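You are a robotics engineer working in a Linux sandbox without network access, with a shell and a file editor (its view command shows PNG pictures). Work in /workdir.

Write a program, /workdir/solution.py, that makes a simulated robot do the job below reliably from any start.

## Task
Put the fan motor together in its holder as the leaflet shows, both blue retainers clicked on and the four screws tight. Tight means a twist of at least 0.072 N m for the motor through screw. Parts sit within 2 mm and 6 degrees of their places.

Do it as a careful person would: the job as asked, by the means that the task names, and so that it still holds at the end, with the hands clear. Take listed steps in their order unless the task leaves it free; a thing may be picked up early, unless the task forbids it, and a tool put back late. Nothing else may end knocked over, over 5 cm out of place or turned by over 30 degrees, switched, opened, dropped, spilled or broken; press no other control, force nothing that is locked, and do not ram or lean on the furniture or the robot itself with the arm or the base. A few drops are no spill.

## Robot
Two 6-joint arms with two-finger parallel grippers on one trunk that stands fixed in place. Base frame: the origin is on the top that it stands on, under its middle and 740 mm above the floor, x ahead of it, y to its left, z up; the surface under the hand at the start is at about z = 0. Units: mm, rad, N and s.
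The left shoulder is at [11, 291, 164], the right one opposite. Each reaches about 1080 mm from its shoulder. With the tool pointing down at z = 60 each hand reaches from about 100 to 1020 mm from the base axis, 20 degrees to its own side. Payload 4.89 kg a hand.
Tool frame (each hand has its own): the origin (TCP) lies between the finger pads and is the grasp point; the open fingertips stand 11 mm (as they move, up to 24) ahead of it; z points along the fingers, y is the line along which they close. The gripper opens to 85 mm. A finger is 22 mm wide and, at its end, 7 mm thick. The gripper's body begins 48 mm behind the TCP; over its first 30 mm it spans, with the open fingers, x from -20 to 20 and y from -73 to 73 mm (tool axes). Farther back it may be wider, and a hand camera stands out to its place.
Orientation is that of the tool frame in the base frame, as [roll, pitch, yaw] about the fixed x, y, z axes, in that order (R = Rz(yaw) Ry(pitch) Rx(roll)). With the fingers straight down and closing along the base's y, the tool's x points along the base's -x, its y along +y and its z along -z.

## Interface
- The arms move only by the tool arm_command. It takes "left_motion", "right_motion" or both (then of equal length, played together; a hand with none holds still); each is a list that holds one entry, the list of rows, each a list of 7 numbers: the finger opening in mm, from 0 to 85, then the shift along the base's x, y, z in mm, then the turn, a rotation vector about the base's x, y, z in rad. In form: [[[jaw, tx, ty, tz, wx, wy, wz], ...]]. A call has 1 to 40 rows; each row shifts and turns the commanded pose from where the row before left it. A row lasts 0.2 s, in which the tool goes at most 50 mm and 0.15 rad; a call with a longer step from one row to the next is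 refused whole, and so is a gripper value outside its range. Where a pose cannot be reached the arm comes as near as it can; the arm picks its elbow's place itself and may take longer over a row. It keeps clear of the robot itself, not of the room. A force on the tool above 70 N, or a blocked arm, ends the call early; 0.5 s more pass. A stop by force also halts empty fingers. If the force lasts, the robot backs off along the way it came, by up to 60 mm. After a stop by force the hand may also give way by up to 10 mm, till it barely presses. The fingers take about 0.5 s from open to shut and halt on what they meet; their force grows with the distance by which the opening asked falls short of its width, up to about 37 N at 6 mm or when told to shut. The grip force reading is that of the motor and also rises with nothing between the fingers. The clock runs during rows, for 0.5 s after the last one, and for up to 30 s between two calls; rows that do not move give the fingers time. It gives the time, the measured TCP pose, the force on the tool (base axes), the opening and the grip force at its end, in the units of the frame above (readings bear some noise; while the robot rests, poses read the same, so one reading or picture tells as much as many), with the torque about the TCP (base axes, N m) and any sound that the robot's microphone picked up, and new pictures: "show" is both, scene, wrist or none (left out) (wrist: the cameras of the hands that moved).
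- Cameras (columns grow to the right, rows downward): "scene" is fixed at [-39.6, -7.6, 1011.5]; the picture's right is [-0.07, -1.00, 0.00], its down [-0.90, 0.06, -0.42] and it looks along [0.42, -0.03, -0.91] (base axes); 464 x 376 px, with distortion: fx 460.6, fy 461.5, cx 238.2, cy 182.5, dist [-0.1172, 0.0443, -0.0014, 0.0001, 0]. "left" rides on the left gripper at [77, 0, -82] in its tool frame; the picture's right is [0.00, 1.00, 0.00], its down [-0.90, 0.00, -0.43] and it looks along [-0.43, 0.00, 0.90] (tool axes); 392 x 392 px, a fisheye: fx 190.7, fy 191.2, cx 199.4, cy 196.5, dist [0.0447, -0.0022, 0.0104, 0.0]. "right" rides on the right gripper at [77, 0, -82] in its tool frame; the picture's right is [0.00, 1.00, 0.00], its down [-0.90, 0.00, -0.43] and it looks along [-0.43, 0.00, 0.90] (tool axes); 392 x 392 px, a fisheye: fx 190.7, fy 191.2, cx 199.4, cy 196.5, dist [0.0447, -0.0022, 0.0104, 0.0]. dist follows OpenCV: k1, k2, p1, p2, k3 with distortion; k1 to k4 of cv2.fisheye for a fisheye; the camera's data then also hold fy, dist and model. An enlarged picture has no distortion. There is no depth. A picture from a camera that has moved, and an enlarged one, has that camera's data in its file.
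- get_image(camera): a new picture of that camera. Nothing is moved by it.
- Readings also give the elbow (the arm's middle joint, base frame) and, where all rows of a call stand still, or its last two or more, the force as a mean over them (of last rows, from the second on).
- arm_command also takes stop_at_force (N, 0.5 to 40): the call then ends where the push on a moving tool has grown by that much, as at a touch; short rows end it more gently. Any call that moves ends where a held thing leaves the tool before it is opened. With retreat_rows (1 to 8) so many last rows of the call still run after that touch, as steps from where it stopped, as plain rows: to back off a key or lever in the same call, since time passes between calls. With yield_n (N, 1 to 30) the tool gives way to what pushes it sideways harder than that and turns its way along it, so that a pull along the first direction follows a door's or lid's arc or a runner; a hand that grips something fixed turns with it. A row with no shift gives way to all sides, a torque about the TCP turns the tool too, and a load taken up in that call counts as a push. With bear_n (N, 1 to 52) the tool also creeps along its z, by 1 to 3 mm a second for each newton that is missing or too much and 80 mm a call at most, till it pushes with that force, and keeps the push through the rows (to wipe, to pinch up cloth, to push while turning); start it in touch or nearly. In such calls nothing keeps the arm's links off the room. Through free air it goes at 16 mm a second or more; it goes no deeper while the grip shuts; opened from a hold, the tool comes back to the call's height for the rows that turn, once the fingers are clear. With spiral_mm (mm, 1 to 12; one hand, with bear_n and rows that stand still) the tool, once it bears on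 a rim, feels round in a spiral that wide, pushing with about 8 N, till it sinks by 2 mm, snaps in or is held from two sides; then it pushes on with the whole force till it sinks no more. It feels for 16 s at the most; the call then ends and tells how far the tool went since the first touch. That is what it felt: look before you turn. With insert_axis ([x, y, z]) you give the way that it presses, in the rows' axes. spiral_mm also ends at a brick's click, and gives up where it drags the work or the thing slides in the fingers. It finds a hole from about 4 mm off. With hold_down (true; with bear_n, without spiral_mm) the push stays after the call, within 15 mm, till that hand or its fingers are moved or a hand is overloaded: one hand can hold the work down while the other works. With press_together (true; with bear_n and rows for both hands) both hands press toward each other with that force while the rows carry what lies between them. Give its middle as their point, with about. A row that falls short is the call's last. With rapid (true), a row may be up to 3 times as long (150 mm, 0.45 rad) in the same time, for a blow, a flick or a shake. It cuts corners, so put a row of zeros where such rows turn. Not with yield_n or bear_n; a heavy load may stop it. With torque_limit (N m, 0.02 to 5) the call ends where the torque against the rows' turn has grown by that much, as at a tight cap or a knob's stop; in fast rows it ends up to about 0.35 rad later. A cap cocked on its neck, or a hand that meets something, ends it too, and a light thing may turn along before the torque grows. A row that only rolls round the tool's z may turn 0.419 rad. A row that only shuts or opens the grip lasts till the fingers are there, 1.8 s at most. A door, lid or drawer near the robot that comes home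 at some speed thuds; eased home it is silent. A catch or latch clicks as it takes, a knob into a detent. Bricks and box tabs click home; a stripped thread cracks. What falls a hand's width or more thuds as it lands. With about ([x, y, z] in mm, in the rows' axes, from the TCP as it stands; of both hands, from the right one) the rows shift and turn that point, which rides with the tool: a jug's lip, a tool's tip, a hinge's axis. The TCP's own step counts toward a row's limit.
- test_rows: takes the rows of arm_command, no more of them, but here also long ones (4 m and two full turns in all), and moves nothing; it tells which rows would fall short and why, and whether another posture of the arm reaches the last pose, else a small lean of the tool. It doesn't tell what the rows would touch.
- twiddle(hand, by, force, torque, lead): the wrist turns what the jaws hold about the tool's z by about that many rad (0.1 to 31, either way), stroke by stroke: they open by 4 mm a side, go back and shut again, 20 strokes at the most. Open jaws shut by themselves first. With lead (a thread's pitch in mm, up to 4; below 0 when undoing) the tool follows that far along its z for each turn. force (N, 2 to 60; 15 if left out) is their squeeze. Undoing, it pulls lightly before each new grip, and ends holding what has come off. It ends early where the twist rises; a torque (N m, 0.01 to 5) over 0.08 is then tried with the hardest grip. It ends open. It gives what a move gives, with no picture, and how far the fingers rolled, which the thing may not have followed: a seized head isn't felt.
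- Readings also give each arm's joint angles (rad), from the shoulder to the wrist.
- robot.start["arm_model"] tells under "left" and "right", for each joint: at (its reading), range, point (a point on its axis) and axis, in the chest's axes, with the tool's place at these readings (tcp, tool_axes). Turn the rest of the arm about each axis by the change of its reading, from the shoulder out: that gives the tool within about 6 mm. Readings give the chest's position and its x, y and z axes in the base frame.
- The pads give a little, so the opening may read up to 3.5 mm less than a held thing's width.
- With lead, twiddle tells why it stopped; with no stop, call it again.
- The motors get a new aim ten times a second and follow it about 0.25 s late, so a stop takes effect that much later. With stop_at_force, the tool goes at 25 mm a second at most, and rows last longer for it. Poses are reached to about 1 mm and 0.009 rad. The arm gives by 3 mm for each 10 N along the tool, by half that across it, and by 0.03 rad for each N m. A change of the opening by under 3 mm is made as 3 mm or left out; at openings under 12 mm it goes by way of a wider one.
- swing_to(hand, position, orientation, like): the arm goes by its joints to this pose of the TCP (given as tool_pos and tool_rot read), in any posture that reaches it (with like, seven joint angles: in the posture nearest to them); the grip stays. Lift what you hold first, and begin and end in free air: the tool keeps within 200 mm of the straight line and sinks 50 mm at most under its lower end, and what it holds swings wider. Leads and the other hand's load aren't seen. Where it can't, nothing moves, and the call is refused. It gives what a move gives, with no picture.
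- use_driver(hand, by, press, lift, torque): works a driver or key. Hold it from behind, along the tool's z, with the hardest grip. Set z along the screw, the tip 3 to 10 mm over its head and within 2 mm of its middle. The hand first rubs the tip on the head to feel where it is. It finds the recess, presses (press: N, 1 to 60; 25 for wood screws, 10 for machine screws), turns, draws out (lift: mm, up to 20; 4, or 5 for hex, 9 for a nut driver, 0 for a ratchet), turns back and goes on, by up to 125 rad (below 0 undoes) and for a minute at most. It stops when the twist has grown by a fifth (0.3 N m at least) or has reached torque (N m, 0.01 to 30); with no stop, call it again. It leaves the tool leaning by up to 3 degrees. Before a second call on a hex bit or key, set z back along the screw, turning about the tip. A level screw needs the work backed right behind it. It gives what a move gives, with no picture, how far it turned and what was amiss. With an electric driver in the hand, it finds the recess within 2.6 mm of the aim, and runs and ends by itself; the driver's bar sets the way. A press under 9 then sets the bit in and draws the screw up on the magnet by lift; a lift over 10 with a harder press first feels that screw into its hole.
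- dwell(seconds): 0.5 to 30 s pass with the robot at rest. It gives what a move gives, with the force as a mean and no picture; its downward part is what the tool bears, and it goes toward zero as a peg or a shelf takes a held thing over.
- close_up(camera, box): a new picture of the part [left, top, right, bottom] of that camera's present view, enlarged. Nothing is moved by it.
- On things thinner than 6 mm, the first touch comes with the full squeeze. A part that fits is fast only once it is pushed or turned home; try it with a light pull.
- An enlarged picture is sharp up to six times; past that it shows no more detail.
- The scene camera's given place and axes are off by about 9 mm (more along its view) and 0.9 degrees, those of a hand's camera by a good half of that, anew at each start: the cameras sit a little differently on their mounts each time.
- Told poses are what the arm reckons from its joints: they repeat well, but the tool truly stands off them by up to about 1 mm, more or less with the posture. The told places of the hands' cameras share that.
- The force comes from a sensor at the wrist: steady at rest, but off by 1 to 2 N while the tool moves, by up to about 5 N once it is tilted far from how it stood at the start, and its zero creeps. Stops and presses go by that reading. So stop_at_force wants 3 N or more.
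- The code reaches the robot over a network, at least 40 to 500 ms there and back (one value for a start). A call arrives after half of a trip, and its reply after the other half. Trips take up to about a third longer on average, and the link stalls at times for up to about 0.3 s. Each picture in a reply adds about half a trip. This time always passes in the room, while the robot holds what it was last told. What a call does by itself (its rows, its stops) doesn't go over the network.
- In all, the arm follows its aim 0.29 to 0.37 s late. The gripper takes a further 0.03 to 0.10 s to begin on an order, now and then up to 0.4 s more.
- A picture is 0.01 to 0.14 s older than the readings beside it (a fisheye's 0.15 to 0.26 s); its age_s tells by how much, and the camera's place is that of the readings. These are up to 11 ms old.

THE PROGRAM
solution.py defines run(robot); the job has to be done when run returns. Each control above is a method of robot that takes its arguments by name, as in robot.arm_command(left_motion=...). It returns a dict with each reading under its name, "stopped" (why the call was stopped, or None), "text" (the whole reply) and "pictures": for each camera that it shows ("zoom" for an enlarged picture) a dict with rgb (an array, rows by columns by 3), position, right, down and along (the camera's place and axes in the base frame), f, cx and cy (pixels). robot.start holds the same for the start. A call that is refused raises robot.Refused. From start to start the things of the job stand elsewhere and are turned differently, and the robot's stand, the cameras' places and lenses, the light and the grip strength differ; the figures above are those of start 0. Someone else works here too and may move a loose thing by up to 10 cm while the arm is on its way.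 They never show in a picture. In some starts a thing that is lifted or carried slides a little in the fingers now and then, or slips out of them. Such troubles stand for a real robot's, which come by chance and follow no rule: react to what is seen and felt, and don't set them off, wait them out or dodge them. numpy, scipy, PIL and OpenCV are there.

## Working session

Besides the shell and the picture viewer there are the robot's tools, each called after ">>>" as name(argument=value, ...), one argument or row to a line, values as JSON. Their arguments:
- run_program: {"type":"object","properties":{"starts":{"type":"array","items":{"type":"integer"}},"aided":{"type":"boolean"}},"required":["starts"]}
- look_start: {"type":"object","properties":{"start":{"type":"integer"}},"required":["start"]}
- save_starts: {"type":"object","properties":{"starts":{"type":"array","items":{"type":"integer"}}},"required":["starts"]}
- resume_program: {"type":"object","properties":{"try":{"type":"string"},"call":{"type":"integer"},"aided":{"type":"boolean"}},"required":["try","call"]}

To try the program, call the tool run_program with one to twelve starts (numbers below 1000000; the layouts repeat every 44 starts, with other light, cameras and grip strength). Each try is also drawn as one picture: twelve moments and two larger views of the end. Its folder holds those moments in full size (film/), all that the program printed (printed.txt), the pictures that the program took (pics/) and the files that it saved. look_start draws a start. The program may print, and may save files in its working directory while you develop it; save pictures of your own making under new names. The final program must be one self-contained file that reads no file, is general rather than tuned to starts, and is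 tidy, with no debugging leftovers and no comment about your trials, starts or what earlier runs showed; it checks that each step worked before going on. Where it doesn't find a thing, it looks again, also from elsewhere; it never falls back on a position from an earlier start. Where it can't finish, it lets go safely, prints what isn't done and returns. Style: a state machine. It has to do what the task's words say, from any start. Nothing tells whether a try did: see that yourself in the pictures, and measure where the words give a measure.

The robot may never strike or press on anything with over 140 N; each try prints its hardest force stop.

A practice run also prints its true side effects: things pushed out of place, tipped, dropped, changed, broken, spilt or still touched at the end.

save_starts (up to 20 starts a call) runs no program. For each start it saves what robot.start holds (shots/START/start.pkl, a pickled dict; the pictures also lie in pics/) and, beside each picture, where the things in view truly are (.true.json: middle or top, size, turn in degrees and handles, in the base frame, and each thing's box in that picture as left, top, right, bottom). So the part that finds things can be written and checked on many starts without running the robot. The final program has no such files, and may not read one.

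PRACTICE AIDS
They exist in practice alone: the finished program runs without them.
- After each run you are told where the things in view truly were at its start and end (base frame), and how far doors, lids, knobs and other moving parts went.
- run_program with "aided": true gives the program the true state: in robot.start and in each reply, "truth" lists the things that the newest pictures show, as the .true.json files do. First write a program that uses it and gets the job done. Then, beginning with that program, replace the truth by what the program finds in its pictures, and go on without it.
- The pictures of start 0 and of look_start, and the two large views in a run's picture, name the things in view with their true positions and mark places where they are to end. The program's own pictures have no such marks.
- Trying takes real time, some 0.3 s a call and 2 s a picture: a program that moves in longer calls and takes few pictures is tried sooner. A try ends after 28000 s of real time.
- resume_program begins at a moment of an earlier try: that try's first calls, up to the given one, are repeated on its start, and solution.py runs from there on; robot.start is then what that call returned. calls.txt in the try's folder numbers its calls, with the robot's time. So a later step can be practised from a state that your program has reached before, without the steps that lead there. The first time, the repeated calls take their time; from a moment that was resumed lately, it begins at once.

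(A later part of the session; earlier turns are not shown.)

>>> run_program(
  starts=[47,52,56,9,89,93,98,60,61,63],
  aided=true,
)

```text
start 47: the program ran to its end; ended at 2072 s after 1043 calls; force stops 0; side effects: none; picture: runs/028_start47/film.png
truly, at the start (base frame, mm): rear end shield middle [122.0, 268.0, 17.0], turned -168.0 degrees; wound stator middle [343.0, 108.0, 21.0], turned 179.0 degrees; front end shield middle [223.0, 311.0, 18.0], turned 90.0 degrees; motor rotor middle [347.0, -60.0, 17.0], turned -27.0 degrees; black spacer sleeve middle [85.0, 93.0, 5.0], turned 12.0 degrees; oil felt ring middle [170.0, -76.0, 5.0], turned 128.0 degrees; bronze bush middle [429.0, -305.0, 6.0], turned -51.0 degrees; red thrust washer middle [153.0, -318.0, 2.0], turned -65.0 degrees; oil felt ring middle [315.0, -171.0, 5.0], turned 147.0 degrees; bronze bush middle [194.0, -437.0, 6.0], turned -106.0 degrees; red thrust washer middle [309.0, -316.0, 2.0], turned -75.0 degrees; blue bearing retainer middle [435.0, -183.0, 5.0], turned -86.0 degrees; blue bearing retainer middle [176.0, -206.0, 5.0], turned 48.0 degrees; motor through screw middle [360.0, -190.0, 30.0], turned -90.0 degrees; motor through screw middle [360.0, -220.0, 30.0], turned -90.0 degrees; motor through screw middle [360.0, -250.0, 30.0], turned -90.0 degrees
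truly, at the end (base frame, mm): rear end shield middle [270.0, -25.0, 47.0], turned 90.0 degrees; wound stator middle [270.0, -25.0, 70.0], turned 180.0 degrees; front end shield middle [269.0, -25.0, 93.0], turned 90.0 degrees; motor rotor middle [270.0, -25.0, 86.0], turned -32.0 degrees; oil felt ring middle [269.0, -25.0, 111.0], turned 172.0 degrees; bronze bush middle [270.0, -25.0, 46.0], turned -66.0 degrees; red thrust washer middle [270.0, -25.0, 93.0], turned -19.0 degrees; oil felt ring middle [270.0, -25.0, 45.0], turned 174.0 degrees; bronze bush middle [270.0, -25.0, 112.0], turned -76.0 degrees; red thrust washer middle [270.0, -25.0, 56.0], turned -49.0 degrees; blue bearing retainer middle [270.0, -25.0, 51.0], turned -86.0 degrees; blue bearing retainer middle [269.0, -25.0, 116.0], turned 62.0 degrees; motor through screw middle [245.0, 0.0, 78.0], turned -2.0 degrees; motor through screw middle [294.0, -49.0, 78.0], turned -177.0 degrees; motor through screw middle [294.0, 0.0, 78.0], turned 16.0 degrees; motor through screw middle [245.0, -49.0, 78.0], turned -164.0 degrees
pick: the front end shield is no longer where it was seen
place: the rear end shield is not where the fingers took it
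place: the rear end shield is not where the fingers took it
place: the stator slipped out of the left hand
confirm: the stator does not sit in its place
pick: the rotor slipped out of the left hand
pick: the right hand fell short of its aim

start 52: the program ran to its end; ended at 2351 s after 1249 calls; force stops 0; side effects: none; picture: runs/028_start52/film.png
truly, at the start (base frame, mm): rear end shield middle [376.0, 124.0, 17.0], turned -37.0 degrees; wound stator middle [252.0, -139.0, 21.0], turned -16.0 degrees; front end shield middle [426.0, 307.0, 18.0], turned -120.0 degrees; motor rotor middle [215.0, 215.0, 17.0], turned 66.0 degrees; black spacer sleeve middle [316.0, -198.0, 5.0], turned 95.0 degrees; oil felt ring middle [304.0, -271.0, 5.0], turned 92.0 degrees; bronze bush middle [353.0, -249.0, 6.0], turned -58.0 degrees; red thrust washer middle [224.0, -220.0, 2.0], turned -124.0 degrees; oil felt ring middle [128.0, -137.0, 5.0], turned -81.0 degrees; bronze bush middle [440.0, 38.0, 6.0], turned -107.0 degrees; red thrust washer middle [351.0, -317.0, 7.0], turned -95.0 degrees; blue bearing retainer middle [299.0, -378.0, 5.0], turned -24.0 degrees; blue bearing retainer middle [433.0, -81.0, 5.0], turned 154.0 degrees; motor through screw middle [410.0, -190.0, 30.0], turned -90.0 degrees; motor through screw middle [410.0, -220.0, 30.0], turned -90.0 degrees; motor through screw middle [410.0, -250.0, 30.0], turned -90.0 degrees
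truly, at the end (base frame, mm): rear end shield middle [320.0, -24.0, 47.0], turned 0.0 degrees; wound stator middle [319.0, -24.0, 70.0], turned 0.0 degrees; front end shield middle [426.0, 307.0, 18.0], turned -120.0 degrees; motor rotor middle [348.0, 101.0, 17.0], turned 90.0 degrees; black spacer sleeve middle [316.0, -198.0, 5.0], turned 95.0 degrees; oil felt ring middle [304.0, -271.0, 5.0], turned 92.0 degrees; bronze bush middle [320.0, -25.0, 46.0], turned -57.0 degrees; red thrust washer middle [319.0, -25.0, 60.0], turned 169.0 degrees; bronze bush middle [440.0, 38.0, 6.0], turned -107.0 degrees; red thrust washer middle [351.0, -317.0, 7.0], turned -95.0 degrees; blue bearing retainer middle [299.0, -378.0, 5.0], turned -24.0 degrees; blue bearing retainer middle [320.0, -24.0, 51.0], turned 170.0 degrees; motor through screw middle [410.0, -190.0, 30.0], turned -90.0 degrees; motor through screw middle [410.0, -220.0, 30.0], turned -90.0 degrees; motor through screw middle [410.0, -250.0, 30.0], turned -90.0 degrees; motor through screw middle [410.0, -280.0, 30.0], turned -90.0 degrees
place: the rotor does not go into its place
place: the rotor does not go into its place
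place: the rotor does not go into its place
place: the rotor does not go into its place
place: the rotor is not where the fingers took it
place: the rotor is not where the fingers took it
place: the rotor does not go into its place
place: the rotor does not go into its place
not done: rotor
not done: sleeve
not done: washer
not done: front end shield
not done: screw
not done: screw
not done: screw
not done: screw
not done: driver
not done: bush
not done: felt ring
not done: retainer

start 56: the program ran to its end; ended at 2292 s after 1238 calls; force stops 0; side effects: none; picture: runs/028_start56/film.png
truly, at the start (base frame, mm): rear end shield middle [442.0, 62.0, 17.0], turned -169.0 degrees; wound stator middle [183.0, 59.0, 21.0], turned -21.0 degrees; front end shield middle [536.0, 292.0, 18.0], turned -34.0 degrees; motor rotor middle [321.0, 76.0, 17.0], turned -97.0 degrees; black spacer sleeve middle [358.0, 133.0, 5.0], turned 8.0 degrees; oil felt ring middle [430.0, -115.0, 5.0], turned -74.0 degrees; bronze bush middle [261.0, -258.0, 6.0], turned -100.0 degrees; red thrust washer middle [166.0, -258.0, 2.0], turned -122.0 degrees; oil felt ring middle [292.0, -158.0, 5.0], turned 43.0 degrees; bronze bush middle [461.0, -25.0, 6.0], turned 24.0 degrees; red thrust washer middle [301.0, -245.0, 2.0], turned -87.0 degrees; blue bearing retainer middle [218.0, -299.0, 5.0], turned -67.0 degrees; blue bearing retainer middle [519.0, -298.0, 5.0], turned 127.0 degrees; motor through screw middle [410.0, -190.0, 30.0], turned -90.0 degrees; motor through screw middle [410.0, -220.0, 30.0], turned -90.0 degrees; motor through screw middle [410.0, -250.0, 30.0], turned -90.0 degrees
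truly, at the end (base frame, mm): rear end shield middle [361.0, 95.0, 34.0], turned -118.0 degrees; wound stator middle [312.0, 85.0, 21.0], turned 68.0 degrees; front end shield middle [536.0, 292.0, 18.0], turned -34.0 degrees; motor rotor middle [179.0, -92.0, 17.0], turned 0.0 degrees; black spacer sleeve middle [358.0, 133.0, 5.0], turned 8.0 degrees; oil felt ring middle [430.0, -115.0, 5.0], turned -74.0 degrees; bronze bush middle [362.0, 95.0, 34.0], turned 129.0 degrees; red thrust washer middle [166.0, -258.0, 2.0], turned -122.0 degrees; oil felt ring middle [361.0, 95.0, 34.0], turned 20.0 degrees; bronze bush middle [389.0, -25.0, 6.0], turned 29.0 degrees; red thrust washer middle [302.0, 93.0, 2.0], turned -88.0 degrees; blue bearing retainer middle [218.0, -299.0, 5.0], turned -67.0 degrees; blue bearing retainer middle [359.0, 96.0, 32.0], turned -85.0 degrees; motor through screw middle [410.0, -190.0, 30.0], turned -90.0 degrees; motor through screw middle [410.0, -220.0, 30.0], turned -90.0 degrees; motor through screw middle [410.0, -250.0, 30.0], turned -90.0 degrees
place: the bush slipped out of the right hand
confirm: the bush does not sit in its place
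pick: the retainer slipped out of the left hand
pick: the retainer is no longer where it was seen
pick: the rotor slipped out of the left hand
place: the rotor does not go into its place
place: the rotor does not go into its place
pick: the fingers met something at the rotor
pick: the fingers met something at the rotor
place: the rotor does not go into its place
place: the rotor does not go into its place
place: the rotor does not go into its place
place: the rotor does not go into its place
place: the rotor does not go into its place
not done: rotor
not done: sleeve
not done: washer
not done: front end shield
not done: screw
not done: screw
not done: screw
not done: screw
not done: driver
not done: bush
not done: felt ring
not done: retainer

start 9: the program ran to its end; ended at 2818 s after 1920 calls; force stops 0; side effects: none; picture: runs/028_start9/film.png
truly, at the start (base frame, mm): rear end shield middle [469.0, -98.0, 17.0], turned 127.0 degrees; wound stator middle [473.0, 150.0, 21.0], turned -17.0 degrees; front end shield middle [222.0, 137.0, 18.0], turned -74.0 degrees; motor rotor middle [318.0, 284.0, 17.0], turned 98.0 degrees; black spacer sleeve middle [262.0, -142.0, 5.0], turned -64.0 degrees; oil felt ring middle [117.0, -239.0, 5.0], turned -179.0 degrees; bronze bush middle [405.0, 30.0, 6.0], turned -124.0 degrees; red thrust washer middle [236.0, -353.0, 2.0], turned -70.0 degrees; oil felt ring middle [381.0, 100.0, 5.0], turned 69.0 degrees; bronze bush middle [357.0, -225.0, 6.0], turned 92.0 degrees; red thrust washer middle [282.0, -229.0, 2.0], turned -64.0 degrees; blue bearing retainer middle [497.0, -186.0, 5.0], turned -6.0 degrees; motor through screw middle [410.0, -190.0, 30.0], turned -90.0 degrees; motor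 through screw middle [410.0, -220.0, 30.0], turned -90.0 degrees; motor through screw middle [410.0, -250.0, 30.0], turned -90.0 degrees; motor through screw middle [410.0, -280.0, 30.0], turned -90.0 degrees
truly, at the end (base frame, mm): rear end shield middle [320.0, -25.0, 47.0], turned 90.0 degrees; wound stator middle [320.0, -26.0, 70.0], turned 0.0 degrees; front end shield middle [320.0, -26.0, 94.0], turned -90.0 degrees; motor rotor middle [320.0, -26.0, 86.0], turned 79.0 degrees; black spacer sleeve middle [320.0, -26.0, 86.0], turned -62.0 degrees; oil felt ring middle [117.0, -239.0, 5.0], turned -179.0 degrees; bronze bush middle [320.0, -26.0, 46.0], turned -127.0 degrees; red thrust washer middle [320.0, -26.0, 93.0], turned -60.0 degrees; oil felt ring middle [320.0, -26.0, 45.0], turned 67.0 degrees; bronze bush middle [357.0, -225.0, 6.0], turned 92.0 degrees; red thrust washer middle [320.0, -25.0, 56.0], turned -63.0 degrees; blue bearing retainer middle [320.0, -25.0, 51.0], turned 24.0 degrees; blue bearing retainer middle [161.0, -315.0, 5.0], turned -96.0 degrees; motor through screw middle [295.0, -50.0, 83.0], turned -63.0 degrees; motor through screw middle [295.0, -1.0, 83.0], turned -144.0 degrees; motor through screw middle [344.0, -1.0, 83.0], turned 152.0 degrees
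pick: the rear end shield slipped out of the right hand
pick: the rotor is not where the fingers took it
place: the rotor is not where the fingers took it
pick: the fingers did not close on the washer
pick: the washer is no longer where it was seen
confirm: the screw does not sit in its place
pick: the fingers did not close on the screw
place: the screw does not go into its place
place: the screw does not go into its place
place: the screw does not go into its place
place: the screw does not go into its place
place: the screw does not go into its place
place: the screw does not go into its place
place: the screw does not go into its place
place: the screw is not where the fingers took it
not done: screw
not done: driver
not done: bush
not done: felt ring
not done: retainer

start 89: the program ran to its end; ended at 2067 s after 841 calls; force stops 0; side effects: none; picture: runs/028_start89/film.png
truly, at the start (base frame, mm): rear end shield middle [417.0, -106.0, 17.0], turned 4.0 degrees; wound stator middle [197.0, 126.0, 21.0], turned 178.0 degrees; front end shield middle [219.0, 263.0, 18.0], turned 117.0 degrees; motor rotor middle [394.0, 26.0, 17.0], turned -99.0 degrees; black spacer sleeve middle [412.0, -278.0, 5.0], turned 112.0 degrees; oil felt ring middle [282.0, -190.0, 5.0], turned -174.0 degrees; bronze bush middle [259.0, -126.0, 6.0], turned -164.0 degrees; red thrust washer middle [195.0, -319.0, 2.0], turned -106.0 degrees; oil felt ring middle [81.0, -55.0, 5.0], turned -65.0 degrees; bronze bush middle [136.0, -61.0, 6.0], turned 146.0 degrees; red thrust washer middle [169.0, -271.0, 2.0], turned -83.0 degrees; blue bearing retainer middle [267.0, 65.0, 5.0], turned 39.0 degrees; blue bearing retainer middle [413.0, -207.0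, 5.0], turned 148.0 degrees; motor through screw middle [360.0, -190.0, 30.0], turned -90.0 degrees; motor through screw middle [360.0, -220.0, 30.0], turned -90.0 degrees; motor through screw middle [360.0, -250.0, 30.0], turned -90.0 degrees
truly, at the end (base frame, mm): rear end shield middle [270.0, -25.0, 47.0], turned -1.0 degrees; wound stator middle [269.0, -25.0, 70.0], turned 179.0 degrees; front end shield middle [270.0, -25.0, 93.0], turned 90.0 degrees; motor rotor middle [270.0, -25.0, 86.0], turned 82.0 degrees; black spacer sleeve middle [269.0, -25.0, 86.0], turned 90.0 degrees; oil felt ring middle [270.0, -25.0, 45.0], turned -179.0 degrees; bronze bush middle [270.0, -25.0, 112.0], turned -165.0 degrees; red thrust washer middle [269.0, -25.0, 56.0], turned -135.0 degrees; blue bearing retainer middle [270.0, -25.0, 51.0], turned 38.0 degrees; blue bearing retainer middle [270.0, -25.0, 116.0], turned 148.0 degrees; motor through screw middle [295.0, -1.0, 78.0], turned 109.0 degrees; motor through screw middle [245.0, -49.0, 78.0], turned -128.0 degrees; motor through screw middle [246.0, 0.0, 78.0], turned -5.0 degrees; motor through screw middle [294.0, -50.0, 78.0], turned -173.0 degrees; electric cross screwdriver middle [372.0, -385.0, 159.0], turned -90.0 degrees
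pick: the right hand was stopped: stopped in row 2 (right hand): the held thing left the tool; the commanded pose is now the measured one
pick: the felt ring slipped out of the right hand
pick: the fingers did not close on the felt ring
recover: the right hand was stopped: stopped in row 1 (right hand): the held thing left the tool; the commanded pose is now the measured one
pick: the right hand was stopped: stopped in row 2 (right hand): the held thing left the tool; the commanded pose is now the measured one
pick: the right hand was stopped: stopped in row 2 (right hand): the held thing left the tool; the commanded pose is now the measured one

start 93: the program ran to its end; ended at 1582 s after 830 calls; force stops 0; side effects: none; picture: runs/028_start93/film.png
truly, at the start (base frame, mm): rear end shield middle [471.0, 64.0, 17.0], turned -171.0 degrees; wound stator middle [140.0, 76.0, 21.0], turned -131.0 degrees; front end shield middle [240.0, 332.0, 18.0], turned 3.0 degrees; motor rotor middle [456.0, 174.0, 17.0], turned 73.0 degrees; black spacer sleeve middle [431.0, -34.0, 5.0], turned 94.0 degrees; oil felt ring middle [196.0, -33.0, 5.0], turned 10.0 degrees; bronze bush middle [295.0, -59.0, 6.0], turned 2.0 degrees; red thrust washer middle [200.0, -93.0, 2.0], turned -87.0 degrees; oil felt ring middle [311.0, 265.0, 5.0], turned -133.0 degrees; bronze bush middle [247.0, -286.0, 6.0], turned -68.0 degrees; red thrust washer middle [207.0, -154.0, 2.0], turned -65.0 degrees; blue bearing retainer middle [252.0, 200.0, 5.0], turned -96.0 degrees; blue bearing retainer middle [241.0, 32.0, 5.0], turned 52.0 degrees; motor through screw middle [410.0, -90.0, 30.0], turned -90.0 degrees; motor through screw middle [410.0, -120.0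, 30.0], turned -90.0 degrees; motor through screw middle [410.0, -150.0, 30.0], turned -90.0 degrees
truly, at the end (base frame, mm): rear end shield middle [320.0, 75.0, 47.0], turned 180.0 degrees; wound stator middle [320.0, 75.0, 70.0], turned -90.0 degrees; front end shield middle [320.0, 75.0, 93.0], turned 0.0 degrees; motor rotor middle [320.0, 75.0, 86.0], turned 92.0 degrees; black spacer sleeve middle [320.0, 75.0, 86.0], turned 148.0 degrees; oil felt ring middle [320.0, 75.0, 111.0], turned 26.0 degrees; bronze bush middle [320.0, 75.0, 46.0], turned 2.0 degrees; red thrust washer middle [320.0, 75.0, 56.0], turned -92.0 degrees; oil felt ring middle [320.0, 75.0, 45.0], turned -133.0 degrees; bronze bush middle [320.0, 75.0, 112.0], turned -24.0 degrees; red thrust washer middle [320.0, 75.0, 93.0], turned -47.0 degrees; blue bearing retainer middle [320.0, 75.0, 116.0], turned -96.0 degrees; blue bearing retainer middle [320.0, 75.0, 51.0], turned 52.0 degrees; motor through screw middle [296.0, 100.0, 78.0], turned -7.0 degrees; motor through screw middle [344.0, 51.0, 78.0], turned -161.0 degrees; motor through screw middle [295.0, 51.0, 78.0], turned -117.0 degrees
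place: the front end shield slipped out of the right hand
confirm: the front end shield does not sit in its place

start 98: the program ran to its end; ended at 1622 s after 793 calls; force stops 0; side effects: none; picture: runs/028_start98/film.png
truly, at the start (base frame, mm): rear end shield middle [130.0, -9.0, 17.0], turned 78.0 degrees; wound stator middle [324.0, 61.0, 21.0], turned 54.0 degrees; front end shield middle [316.0, 186.0, 18.0], turned 15.0 degrees; motor rotor middle [460.0, -81.0, 17.0], turned -142.0 degrees; black spacer sleeve middle [464.0, -207.0, 5.0], turned 72.0 degrees; oil felt ring middle [228.0, -55.0, 5.0], turned -141.0 degrees; bronze bush middle [244.0, 32.0, 6.0], turned -77.0 degrees; red thrust washer middle [288.0, -406.0, 2.0], turned -83.0 degrees; oil felt ring middle [148.0, -100.0, 5.0], turned 17.0 degrees; bronze bush middle [277.0, -272.0, 6.0], turned -124.0 degrees; red thrust washer middle [345.0, -291.0, 2.0], turned -68.0 degrees; blue bearing retainer middle [94.0, -250.0, 5.0], turned -148.0 degrees; blue bearing retainer middle [234.0, -193.0, 5.0], turned -148.0 degrees; motor through screw middle [410.0, -240.0, 30.0], turned -90.0 degrees; motor through screw middle [410.0, -270.0, 30.0], turned -90.0 degrees; motor through screw middle [410.0, -300.0, 30.0], turned -90.0 degrees
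truly, at the end (base frame, mm): rear end shield middle [320.0, -75.0, 47.0], turned 90.0 degrees; wound stator middle [320.0, -74.0, 70.0], turned 90.0 degrees; front end shield middle [320.0, -74.0, 93.0], turned 0.0 degrees; motor rotor middle [320.0, -74.0, 86.0], turned -133.0 degrees; black spacer sleeve middle [320.0, -74.0, 86.0], turned 88.0 degrees; oil felt ring middle [320.0, -75.0, 45.0], turned -141.0 degrees; bronze bush middle [320.0, -74.0, 46.0], turned -79.0 degrees; red thrust washer middle [320.0, -75.0, 93.0], turned -68.0 degrees; oil felt ring middle [320.0, -74.0, 111.0], turned -11.0 degrees; bronze bush middle [320.0, -74.0, 112.0], turned -124.0 degrees; red thrust washer middle [320.0, -74.0, 56.0], turned -111.0 degrees; blue bearing retainer middle [320.0, -74.0, 116.0], turned -162.0 degrees; blue bearing retainer middle [320.0, -75.0, 51.0], turned -148.0 degrees; motor through screw middle [295.0, -99.0, 78.0], turned -175.0 degrees; motor through screw middle [344.0, -50.0, 78.0], turned -3.0 degrees; motor through screw middle [295.0, -50.0, 78.0], turned -5.0 degrees

start 60: the program ran to its end; ended at 2253 s after 1547 calls; force stops 0; side effects: none; picture: runs/028_start60/film.png
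truly, at the start (base frame, mm): rear end shield middle [141.0, 42.0, 17.0], turned -178.0 degrees; wound stator middle [475.0, 383.0, 21.0], turned 154.0 degrees; front end shield middle [277.0, 393.0, 18.0], turned 107.0 degrees; motor rotor middle [427.0, 61.0, 17.0], turned 155.0 degrees; black spacer sleeve middle [480.0, -79.0, 5.0], turned -84.0 degrees; oil felt ring middle [296.0, -153.0, 5.0], turned -146.0 degrees; bronze bush middle [299.0, -292.0, 6.0], turned -79.0 degrees; red thrust washer middle [205.0, -162.0, 2.0], turned -125.0 degrees; oil felt ring middle [157.0, -94.0, 5.0], turned 4.0 degrees; bronze bush middle [173.0, -48.0, 6.0], turned 63.0 degrees; red thrust washer middle [269.0, -240.0, 2.0], turned -112.0 degrees; blue bearing retainer middle [326.0, -43.0, 5.0], turned -76.0 degrees; blue bearing retainer middle [271.0, -49.0, 5.0], turned 48.0 degrees; motor through screw middle [410.0, -90.0, 30.0], turned -90.0 degrees; motor through screw middle [410.0, -120.0, 30.0], turned -90.0 degrees; motor through screw middle [410.0, -150.0, 30.0], turned -90.0 degrees
truly, at the end (base frame, mm): rear end shield middle [320.0, 75.0, 47.0], turned -180.0 degrees; wound stator middle [320.0, 75.0, 70.0], turned -179.0 degrees; front end shield middle [185.0, 545.0, 18.0], turned 110.0 degrees; motor rotor middle [321.0, 75.0, 86.0], turned 91.0 degrees; oil felt ring middle [296.0, -153.0, 5.0], turned -146.0 degrees; bronze bush middle [299.0, -292.0, 6.0], turned -79.0 degrees; red thrust washer middle [321.0, 75.0, 56.0], turned -125.0 degrees; oil felt ring middle [321.0, 75.0, 45.0], turned 30.0 degrees; bronze bush middle [321.0, 75.0, 46.0], turned 30.0 degrees; red thrust washer middle [322.0, 75.0, 93.0], turned -98.0 degrees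; blue bearing retainer middle [326.0, -43.0, 5.0], turned -76.0 degrees; blue bearing retainer middle [320.0, 75.0, 51.0], turned 49.0 degrees; motor through screw middle [410.0, -120.0, 30.0], turned -90.0 degrees; motor through screw middle [410.0, -150.0, 30.0], turned -90.0 degrees; motor through screw middle [410.0, -180.0, 30.0], turned -90.0 degrees; electric cross screwdriver middle [419.0, -285.0, 159.0], turned -90.0 degrees
confirm: the felt ring does not sit in its place
pick: the felt ring is not where the fingers took it
place: the felt ring is not where the fingers took it
pick: the front end shield is no longer where it was seen
place: the front end shield slipped out of the right hand
confirm: the front end shield does not sit in its place
find: no front end shield is to be seen
find: no front end shield is to be seen
find: no front end shield is to be seen
find: no front end shield is to be seen
find: no front end shield is to be seen
find: no front end shield is to be seen
find: no front end shield is to be seen
find: no front end shield is to be seen
find: no front end shield is to be seen
find: no front end shield is to be seen
not done: front end shield
not done: screw
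not done: screw
not done: screw
not done: screw
not done: driver
not done: bush
not done: felt ring
not done: retainer

start 61: the program ran to its end; ended at 1864 s after 796 calls; force stops 0; side effects: none; picture: runs/028_start61/film.png
truly, at the start (base frame, mm): rear end shield middle [237.0, 158.0, 17.0], turned 11.0 degrees; wound stator middle [165.0, 27.0, 21.0], turned -105.0 degrees; front end shield middle [262.0, 339.0, 18.0], turned 165.0 degrees; motor rotor middle [416.0, 153.0, 17.0], turned 136.0 degrees; oil felt ring middle [305.0, 89.0, 5.0], turned -5.0 degrees; bronze bush middle [350.0, -224.0, 6.0], turned -6.0 degrees; red thrust washer middle [312.0, -229.0, 2.0], turned -106.0 degrees; oil felt ring middle [475.0, -97.0, 5.0], turned -76.0 degrees; bronze bush middle [417.0, 5.0, 6.0], turned -138.0 degrees; red thrust washer middle [274.0, -261.0, 2.0], turned -118.0 degrees; blue bearing retainer middle [214.0, -224.0, 5.0], turned 2.0 degrees; blue bearing retainer middle [426.0, -82.0, 5.0], turned 168.0 degrees; motor through screw middle [410.0, -190.0, 30.0], turned -90.0 degrees; motor through screw middle [410.0, -220.0, 30.0], turned -90.0 degrees; motor through screw middle [410.0, -250.0, 30.0], turned -90.0 degrees; motor through screw middle [410.0, -280.0, 30.0], turned -90.0 degrees
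truly, at the end (base frame, mm): rear end shield middle [320.0, -26.0, 47.0], turned 0.0 degrees; wound stator middle [319.0, -26.0, 70.0], turned -90.0 degrees; front end shield middle [319.0, -26.0, 93.0], turned -180.0 degrees; motor rotor middle [319.0, -26.0, 86.0], turned -10.0 degrees; oil felt ring middle [319.0, -25.0, 45.0], turned -35.0 degrees; bronze bush middle [319.0, -26.0, 46.0], turned -7.0 degrees; red thrust washer middle [320.0, -25.0, 56.0], turned -79.0 degrees; oil felt ring middle [319.0, -26.0, 111.0], turned -30.0 degrees; bronze bush middle [319.0, -26.0, 112.0], turned -113.0 degrees; red thrust washer middle [319.0, -26.0, 93.0], turned -119.0 degrees; blue bearing retainer middle [319.0, -26.0, 116.0], turned -43.0 degrees; blue bearing retainer middle [320.0, -26.0, 51.0], turned 169.0 degrees; motor through screw middle [344.0, -1.0, 78.0], turned -91.0 degrees; motor through screw middle [295.0, -50.0, 78.0], turned -121.0 degrees; motor through screw middle [295.0, -1.0, 78.0], turned -7.0 degrees; motor through screw middle [344.0, -50.0, 78.0], turned -166.0 degrees
pick: the rotor is not where the fingers took it
place: the rotor is not where the fingers took it

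start 63: the program ran to its end; ended at 5087 s after 2678 calls; force stops 0; side effects: none; picture: runs/028_start63/film.png
truly, at the start (base frame, mm): rear end shield middle [170.0, 5.0, 17.0], turned -172.0 degrees; wound stator middle [280.0, 258.0, 21.0], turned 70.0 degrees; front end shield middle [273.0, 402.0, 18.0], turned 136.0 degrees; motor rotor middle [469.0, 56.0, 17.0], turned -19.0 degrees; black spacer sleeve middle [424.0, -49.0, 5.0], turned -87.0 degrees; oil felt ring middle [214.0, 167.0, 5.0], turned 125.0 degrees; bronze bush middle [339.0, 190.0, 6.0], turned -107.0 degrees; red thrust washer middle [188.0, -153.0, 2.0], turned -77.0 degrees; oil felt ring middle [496.0, -139.0, 5.0], turned -46.0 degrees; bronze bush middle [290.0, -250.0, 6.0], turned -84.0 degrees; red thrust washer middle [323.0, -246.0, 2.0], turned -100.0 degrees; blue bearing retainer middle [519.0, -270.0, 5.0], turned 24.0 degrees; blue bearing retainer middle [329.0, -69.0, 5.0], turned 44.0 degrees; motor through screw middle [410.0, -90.0, 30.0], turned -90.0 degrees; motor through screw middle [410.0, -120.0, 30.0], turned -90.0 degrees; motor through screw middle [410.0, -150.0, 30.0], turned -90.0 degrees
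truly, at the end (base frame, mm): rear end shield middle [320.0, 75.0, 47.0], turned 180.0 degrees; wound stator middle [320.0, 76.0, 70.0], turned 90.0 degrees; front end shield middle [319.0, 76.0, 93.0], turned 180.0 degrees; motor rotor middle [319.0, 75.0, 86.0], turned 13.0 degrees; black spacer sleeve middle [319.0, 76.0, 86.0], turned -63.0 degrees; oil felt ring middle [320.0, 75.0, 45.0], turned 122.0 degrees; bronze bush middle [319.0, 75.0, 46.0], turned -112.0 degrees; red thrust washer middle [319.0, 75.0, 56.0], turned -74.0 degrees; oil felt ring middle [319.0, 75.0, 111.0], turned -47.0 degrees; bronze bush middle [319.0, 75.0, 112.0], turned -85.0 degrees; red thrust washer middle [319.0, 75.0, 93.0], turned -98.0 degrees; blue bearing retainer middle [319.0, 76.0, 116.0], turned 25.0 degrees; blue bearing retainer middle [320.0, 75.0, 51.0], turned 44.0 degrees; motor through screw middle [296.0, 100.0, 78.0], turned 1.0 degrees; motor through screw middle [344.0, 51.0, 78.0], turned -161.0 degrees; motor through screw middle [295.0, 51.0, 78.0], turned -127.0 degrees
find: no rotor is to be seen
find: no rotor is to be seen
find: no rotor is to be seen
find: no rotor is to be seen
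find: no rotor is to be seen
find: no rotor is to be seen
find: no rotor is to be seen
find: no rotor is to be seen
```

```bash
cd /workdir && awk '/STATE PICK 4/{f=1} /STATE RECOVER/{if(f)exit} f' runs/028_start52/log.txt | grep -v "  test\|nominal\|measure" | sed "s/    \. arm//; s/  */ /g; s/{'stop_at_force': \(.\)}/s\1/; s/^ *\([0-9]*\) [0-9.]* /\1 /; s/ foot \[[^]]*\] mid / /; s/ w [0-9.]* g [0-9.]*//" | cut -c1-170 | awk '/STATE PLACE/{p=1} /STATE CONFIRM/{p=0} p||!/^[0-9]* [lr] /' | head -120
```

```text
375 == STATE PICK 4 washer cpu 92
379 grasp left [ 224.1 -221.04 24.95] [-45. 0.] held [ 0. 0. 24.95] 
380 examined washer [ 225.07 -220.65 2. ] yaw 0.0 tilt 0.0 sc 0.86 | TRUE [224.0, -220.0, 2.0] yaw -124.0 tilt 0 z [0.0, 4.0] d=[ 1.07 -0.65 0. ]
382 grasp left [ 225.07 -220.65 24.95] [-45. 0.] held [ 0. 0. 24.95] 
387 load left in tool [ 1.43 0.24 24.29] washer [ 224.44 -219.59 60.11] yaw -45.1 tilt 0.0 sc 0.87 | TRUE [224.0, -220.0, 60.0] yaw -124.0 tilt 0 z [58.0, 62.0] d=[0.44 0
387 == STATE PLACE 4 washer cpu 97
389 l 14 [320.3 -26.7 104.4] [-90. -0.] F [-0.3 -0.4 0.2] 
390 load left in tool [ 1.36 0.37 24.27] washer [320.67 -25.4 82.13] yaw -89.6 tilt 0.1 sc 0.79 | TRUE [320.0, -25.0, 82.0] yaw -168.0 tilt 0 z [80.0, 84.0] d=[ 0.67 -0.4
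391 l 2 [321. -25.9 103.3] [-89. 0.] F [0. 0.1 0. ] 
392 l 2 [319.9 -27.4 103.4] [-90. -0.] F [-0.1 0. 0. ] 
393 l 5 s5 [319.5 -25.9 85.2] [-89. 0.] F [0.3 0.1 0.5] 
394 l 2 [320.6 -26.7 84.3] [-89. 0.] F [0.3 0.5 0.8] 
395 l 2 [319.2 -26.8 83.2] [-90. -0.] F [0.8 0.3 0.8] 
396 l 2 [320.4 -26.6 83.9] [-89. 0.] F [-0.1 0.3 0.6] 
397 l 6 s5 [320. -26.4 80.2] [-89. 0.] F [0.2 0.3 0.6] TOUCH 
397 lowered foot [320.37 -25.1 55.93] home [320.37 -25.34 54.5 ]
398 l 2 [320. -26.4 80.1] [-89. 0.] F [-0.1 0.2 0.5] 
399 l 3 [320.1 -26.2 108.9] [-90. -0.] F [0.8 0.5 0.3] 
399 == STATE CONFIRM 4 washer cpu 97
405 sighted washer [320.22 -24.83 56.75] yaw 0.3 tilt 0.2 sc 0.81 miss [-0.16 0.51 0.25] | TRUE [320.0, -25.0, 56.0] yaw -169.0 tilt 0 z [54.0, 58.0] d=[0.22 0.17 0.75]
405 == STATE FIND 5 stator cpu 97
405 == STATE PICK 5 stator cpu 97
409 grasp right [ 252.56 -139.84 35.54] [73.95 0. ] held [ 0. 0. 35.54] 
410 examined stator [ 252.6 -139.1 21. ] yaw 74.4 tilt 0.0 sc 0.82 | TRUE [252.0, -139.0, 21.0] yaw -16.0 tilt 0 z [0.0, 42.0] d=[ 0.6 -0.1 0. ]
412 grasp right [ 252.6 -139.1 35.54] [74.39 0. ] held [ 0. 0. 35.54] 
417 load right in tool [-0.33 0.15 35.67] stator [ 251.91 -139.43 70.53] yaw 74.6 tilt 0.1 sc 0.86 | TRUE [252.0, -140.0, 70.0] yaw -16.0 tilt 0 z [49.0, 91.0] d=[-0.09 0
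417 == STATE PLACE 5 stator cpu 98
419 r 13 [321.3 -25.3 114.8] [90. -0.] F [-0.8 0. -5.1] 
420 load right in tool [ 0.16 0.2 35.77] stator [321.11 -25.46 100.03] yaw 90.5 tilt 0.4 sc 0.76 | TRUE [321.0, -25.0, 100.0] yaw 0.0 tilt 0 z [78.0, 121.0] d=[ 0.11 -0.4
421 r 2 [321.2 -25.3 114.3] [90. -0.] F [-1.1 -0.2 -5. ] 
422 r 4 s5 [319.7 -25.4 100.8] [90. 0.] F [-1.4 -0.3 -4.9] 
423 r 2 [320.2 -26. 98. ] [90. 0.] F [-0.4 -0.1 -4.4] 
424 r 2 [321. -25.1 98.7] [90. 0.] F [-0.5 -0.1 -5.2] 
425 r 2 [320.9 -25.1 98.2] [90. 0.] F [-0.6 -0.1 -4.8] 
426 r 12 s5 [320.5 -25.3 84.7] [90. 0.] F [-0.3 -0.1 -1.5] 
426 lowered foot [320.18 -25.39 48.93] home [320.37 -25.34 49. ]
427 r 2 [320.6 -25.2 83.7] [90. 0.] F [-0.6 0. 0.4] 
428 r 4 [320.4 -25.4 125.8] [90. 0.] F [-0.9 0.2 -0.9] 
428 == STATE CONFIRM 5 stator cpu 99
434 sighted stator [320.75 -25.54 70.46] yaw 0.4 tilt 0.4 sc 0.88 miss [ 0.37 -0.2 0.46] | TRUE [320.0, -25.0, 70.0] yaw 0.0 tilt 0 z [49.0, 91.0] d=[ 0.75 -0.54 0.46]
434 == STATE FIND 6 rotor cpu 99
434 == STATE PICK 6 rotor cpu 99
436 grasp right [159.93 239.83 27.69] [156.08 30.56] held [ 98.73 0. -44.52] INDIRECT
440 locate rotor ['0.44 t91 a155 [186. 229. 17.]', '0.40 t91 a156 [184. 233. 13.]', '0.38 t96 a152 [187. 230. 16.]']
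440 examined rotor [185.98 229.42 16.73] yaw -24.9 tilt 91.4 sc 0.51 | TRUE [215.0, 215.0, 17.0] yaw 66.0 tilt 90 z [0.0, 35.0] d=[-29.02 14.42 -0.27]
442 grasp right [158.68 241.92 27.1 ] [155.4 28.55] held [ 98.88 0. -44.23] INDIRECT
447 load right in tool [ 98.64 -0.03 -45.09] rotor [185.7 229.75 75.45] yaw -29.0 tilt 91.7 sc 0.77 | TRUE [215.0, 216.0, 76.0] yaw 65.0 tilt 90 z [58.0, 94.0] d=[-29.3 1
447 == STATE PUT_ASIDE 6 rotor cpu 105
454 == STATE PICK 6 rotor cpu 111
456 grasp right [240. 222.24 27.81] [ 90. -30.] held [98.73 0. 69.48] 
460 locate rotor ['0.44 t96 a92 [244. 179. 15.]', '0.40 t78 a85 [247. 182. 22.]', '0.38 t91 a95 [246. 180. 14.]']
460 examined rotor [244.28 179.04 14.62] yaw -87.3 tilt 96.2 sc 1.00 | TRUE [244.0, 149.0, 17.0] yaw 0.0 tilt 90 z [-4.0, 39.0] d=[ 0.28 30.04 -2.38]
462 grasp right [242.53 225.39 26.56] [ 92.17 -36.17] held [97.95 0. 76.02] 
463 examined rotor [243.96 179.22 14.7 ] yaw -86.8 tilt 95.8 sc 1.00 | TRUE [244.0, 149.0, 17.0] yaw 0.0 tilt 90 z [-4.0, 39.0] d=[-0.04 30.22 -2.3 ]
465 grasp right [241.81 225.53 26.59] [ 92.66 -35.79] held [98.2 0. 75.76] 
471 load right in tool [98.33 -0.52 75.91] rotor [243.73 179.22 74.71] yaw -84.1 tilt 95.7 sc 0.51 | TRUE [245.0, 148.0, 77.0] yaw 3.0 tilt 90 z [57.0, 97.0] d=[-1.27 31.
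471 == STATE PLACE 6 rotor cpu 114
473 r 25 [321.2 -42.6 229.8] [90. 60.] F [-0.9 -4.3 -2.5] 
474 load right in tool [97.86 -0.71 76.07] rotor [321.28 -26.27 184.96] yaw 89.9 tilt 0.2 sc 0.60 | TRUE [321.0, -25.0, 154.0] yaw 12.0 tilt 174 z [74.0, 233.0] d=[ 0.28 
475 r 2 [321.2 -40.9 229.6] [91. 60.] F [-0.9 -4. -2.6] 
476 r 2 [319.6 -41.2 228.7] [91. 60.] F [-0.9 -3.5 -2.6] 
477 r 11 s5 [320. -41.1 212.3] [91. 60.] F [-0.6 -3.3 0. ] TOUCH 
478 r 14 s5 [319.6 -41.7 212.2] [91. 60.] F [-1.4 -5.4 1.1] TOUCH 
479 r 2 [320.3 -42.1 215. ] [91. 59.] F [-1. -4.2 -2.4] 
480 r 2 [319.7 -41.4 214.6] [91. 59.] F [-1.1 -3.8 -2.4] 
481 r 2 [319.5 -40.1 215. ] [91. 59.] F [-1.2 -4. -2.6] 
482 r 2 [318.6 -40.7 214.8] [91. 59.] F [-0.8 -4.4 -2.2] 
483 r 2 [320.2 -40.3 214.6] [91. 59.] F [-0.7 -4.1 -2. ] 
484 r 40 s5 [320. -40.5 212.5] [91. 59.] F [-1.1 -5.3 0.8] TOUCH 
485 r 40 s5 [320. -40.6 212.5] [91. 59.] F [-1. -4.6 0. ] TOUCH 
486 r 2 [320.2 -40.4 215.1] [91. 59.] F [-0.5 -4.3 -2.5] 
487 r 40 s5 [320.1 -40.6 212.4] [91. 59.] F [-1.3 -5.3 0.1] TOUCH 
488 r 40 s5 [320.1 -40.6 212.4] [91. 59.] F [-0.6 -3.8 -0.3] TOUCH 
489 r 2 [319.8 -40.7 215. ] [91. 59.] F [-0.8 -4.4 -2.8] 
490 r 2 [320.5 -39.7 214.7] [91. 59.] F [-0.2 -4.7 -3.1] 
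491 r 40 s5 [319.9 -39.3 212.4] [91. 59.] F [-0.9 -4.1 0. ] TOUCH 
492 r 40 s5 [319.9 -39.4 212.4] [91. 59.] F [-0.8 -4.2 0.2] TOUCH 
493 r 2 [319.9 -39.3 215.1] [91. 59.] F [-0.3 -4.5 -2.6] 
494 r 2 [319.3 -40. 214.6] [91. 59.] F [-0.9 -4.2 -2.8] 
495 r 40 s5 [319.6 -40.2 212.3] [91. 59.] F [-0.7 -4.7 0.2] TOUCH 
496 r 40 s5 [319.6 -40.3 212.3] [91. 59.] F [-0.3 -4.1 0. ] TOUCH 
497 r 2 [319.5 -40. 215.1] [91. 59.] F [-1.2 -4.1 -2.8] 
498 r 2 [318.1 -40.1 214.9] [91. 59.] F [-0.7 -4.2 -2.8] 
499 r 2 [318.3 -41.1 215. ] [91. 59.] F [-1. -4. -2.7] 
500 r 2 [318.3 -41.1 215. ] [91. 59.] F [-1. -4.2 -2.8] 
501 r 40 s5 [318.3 -40.9 212.4] [91. 59.] F [-1. -5.6 0.4] TOUCH 
502 r 40 s5 [318.3 -41. 212.4] [91. 59.] F [-1.5 -5.8 0.4] TOUCH 
503 r 2 [318.5 -41.4 215.2] [91. 59.] F [-0.7 -4.6 -2.9] 
504 r 2 [318.5 -41.4 215.2] [91. 59.] F [-0.7 -4.5 -2.6] 
505 r 2 [319.7 -40.8 214.7] [91. 59.] F [-0.7 -4.5 -2.7] 
506 r 2 [319.2 -41.5 214.4] [91. 59.] F [-0.8 -4.1 -2.7] 
507 r 40 s5 [319.1 -41.5 212.7] [91. 59.] F [-0.8 -5. -0.3] TOUCH 
508 r 40 s5 [319.2 -41.5 212.7] [91. 59.] F [-0.5 -3.6 -0.5] TOUCH 
509 r 2 [319.1 -41.4 215. ] [91. 59.] F [-0.9 -4.2 -2.5] 
510 r 2 [320.2 -41.8 215.4] [91. 59.] F [-0.9 -4.4 -2.7] 
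511 r 40 s5 [320. -42. 212.5] [91. 59.] F [-1.3 -4.1 -0.6] TOUCH 
512 r 40 s5 [320. -42.1 212.4] [91. 59.] F [-1.3 -5.5 0.8] TOUCH 
513 r 2 [319.9 -41.9 215.1] [91. 59.] F [-0.9 -4.4 -3. ] 
514 r 2 [321.9 -40.5 214.6] [91. 59.] F [-1. -4.1 -2.9] 
515 r 40 s5 [322.1 -40.6 212.5] [91. 59.] F [-0.7 -4.5 0.3] TOUCH 
516 r 40 s5 [322.1 -40.6 212.5] [91. 59.] F [-0.8 -4.2 0. ] TOUCH 
517 r 2 [321.9 -40.6 215. ] [91. 59.] F [-0.5 -4.3 -2.6] 
518 r 2 [321.4 -40. 214.6] [91. 59.] F [-0.6 -4.4 -2.4] 
519 r 2 [322. -39. 215.4] [91. 59.] F [-0.8 -4.4 -2.7] 
520 r 2 [320.5 -39.3 214.9] [91. 59.] F [-1.1 -4.4 -2.7] 
521 r 2 [321.4 -39.7 215.6] [91. 59.] F [-0.9 -4.1 -2.7] 
522 r 40 s5 [321.6 -39.9 212.7] [91. 59.] F [-0.7 -4.4 -0.5] TOUCH 
523 r 40 s5 [321.6 -40. 212.6] [91. 59.] F [-0.6 -5. 0.1] TOUCH 
524 r 2 [321.6 -39.7 215.2] [91. 59.] F [-0.5 -4.4 -3.2] 
525 r 2 [320.1 -38.3 214.9] [91. 59.] F [-0.7 -4.1 -2.8] 
526 r 40 s5 [320.1 -38.7 212.6] [91. 59.] F [-0.6 -4.9 -0.3] TOUCH 
527 r 40 s5 [320.1 -38.8 212.5] [91. 59.] F [-0.5 -4.8 -0.1] TOUCH 
528 r 2 [319.9 -38.6 215.1] [91. 59.] F [-0.9 -4.3 -2.9] 
529 r 2 [319.1 -38.1 214.6] [91. 59.] F [-0.5 -4.4 -3. ] 
530 r 2 [318.5 -38.7 215.3] [91. 59.] F [-0.5 -4.3 -2.6] 
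531 r 40 s5 [318.7 -38.8 212.7] [91. 59.] F [-0.5 -4.2 0.2] TOUCH 
532 r 40 s5 [318.6 -38.9 212.6] [91. 59.] F [-0.5 -4.3 0.6] TOUCH 
533 r 2 [318.5 -39. 215.3] [91. 59.] F [-0.8 -4. -2.7] 
534 r 2 [318.5 -39. 215.2] [91. 59.] F [-0.6 -4. -2.6] 
535 r 2 [318. -39.5 214.6] [91. 59.] F [-0.6 -3.7 -2.4] 
```

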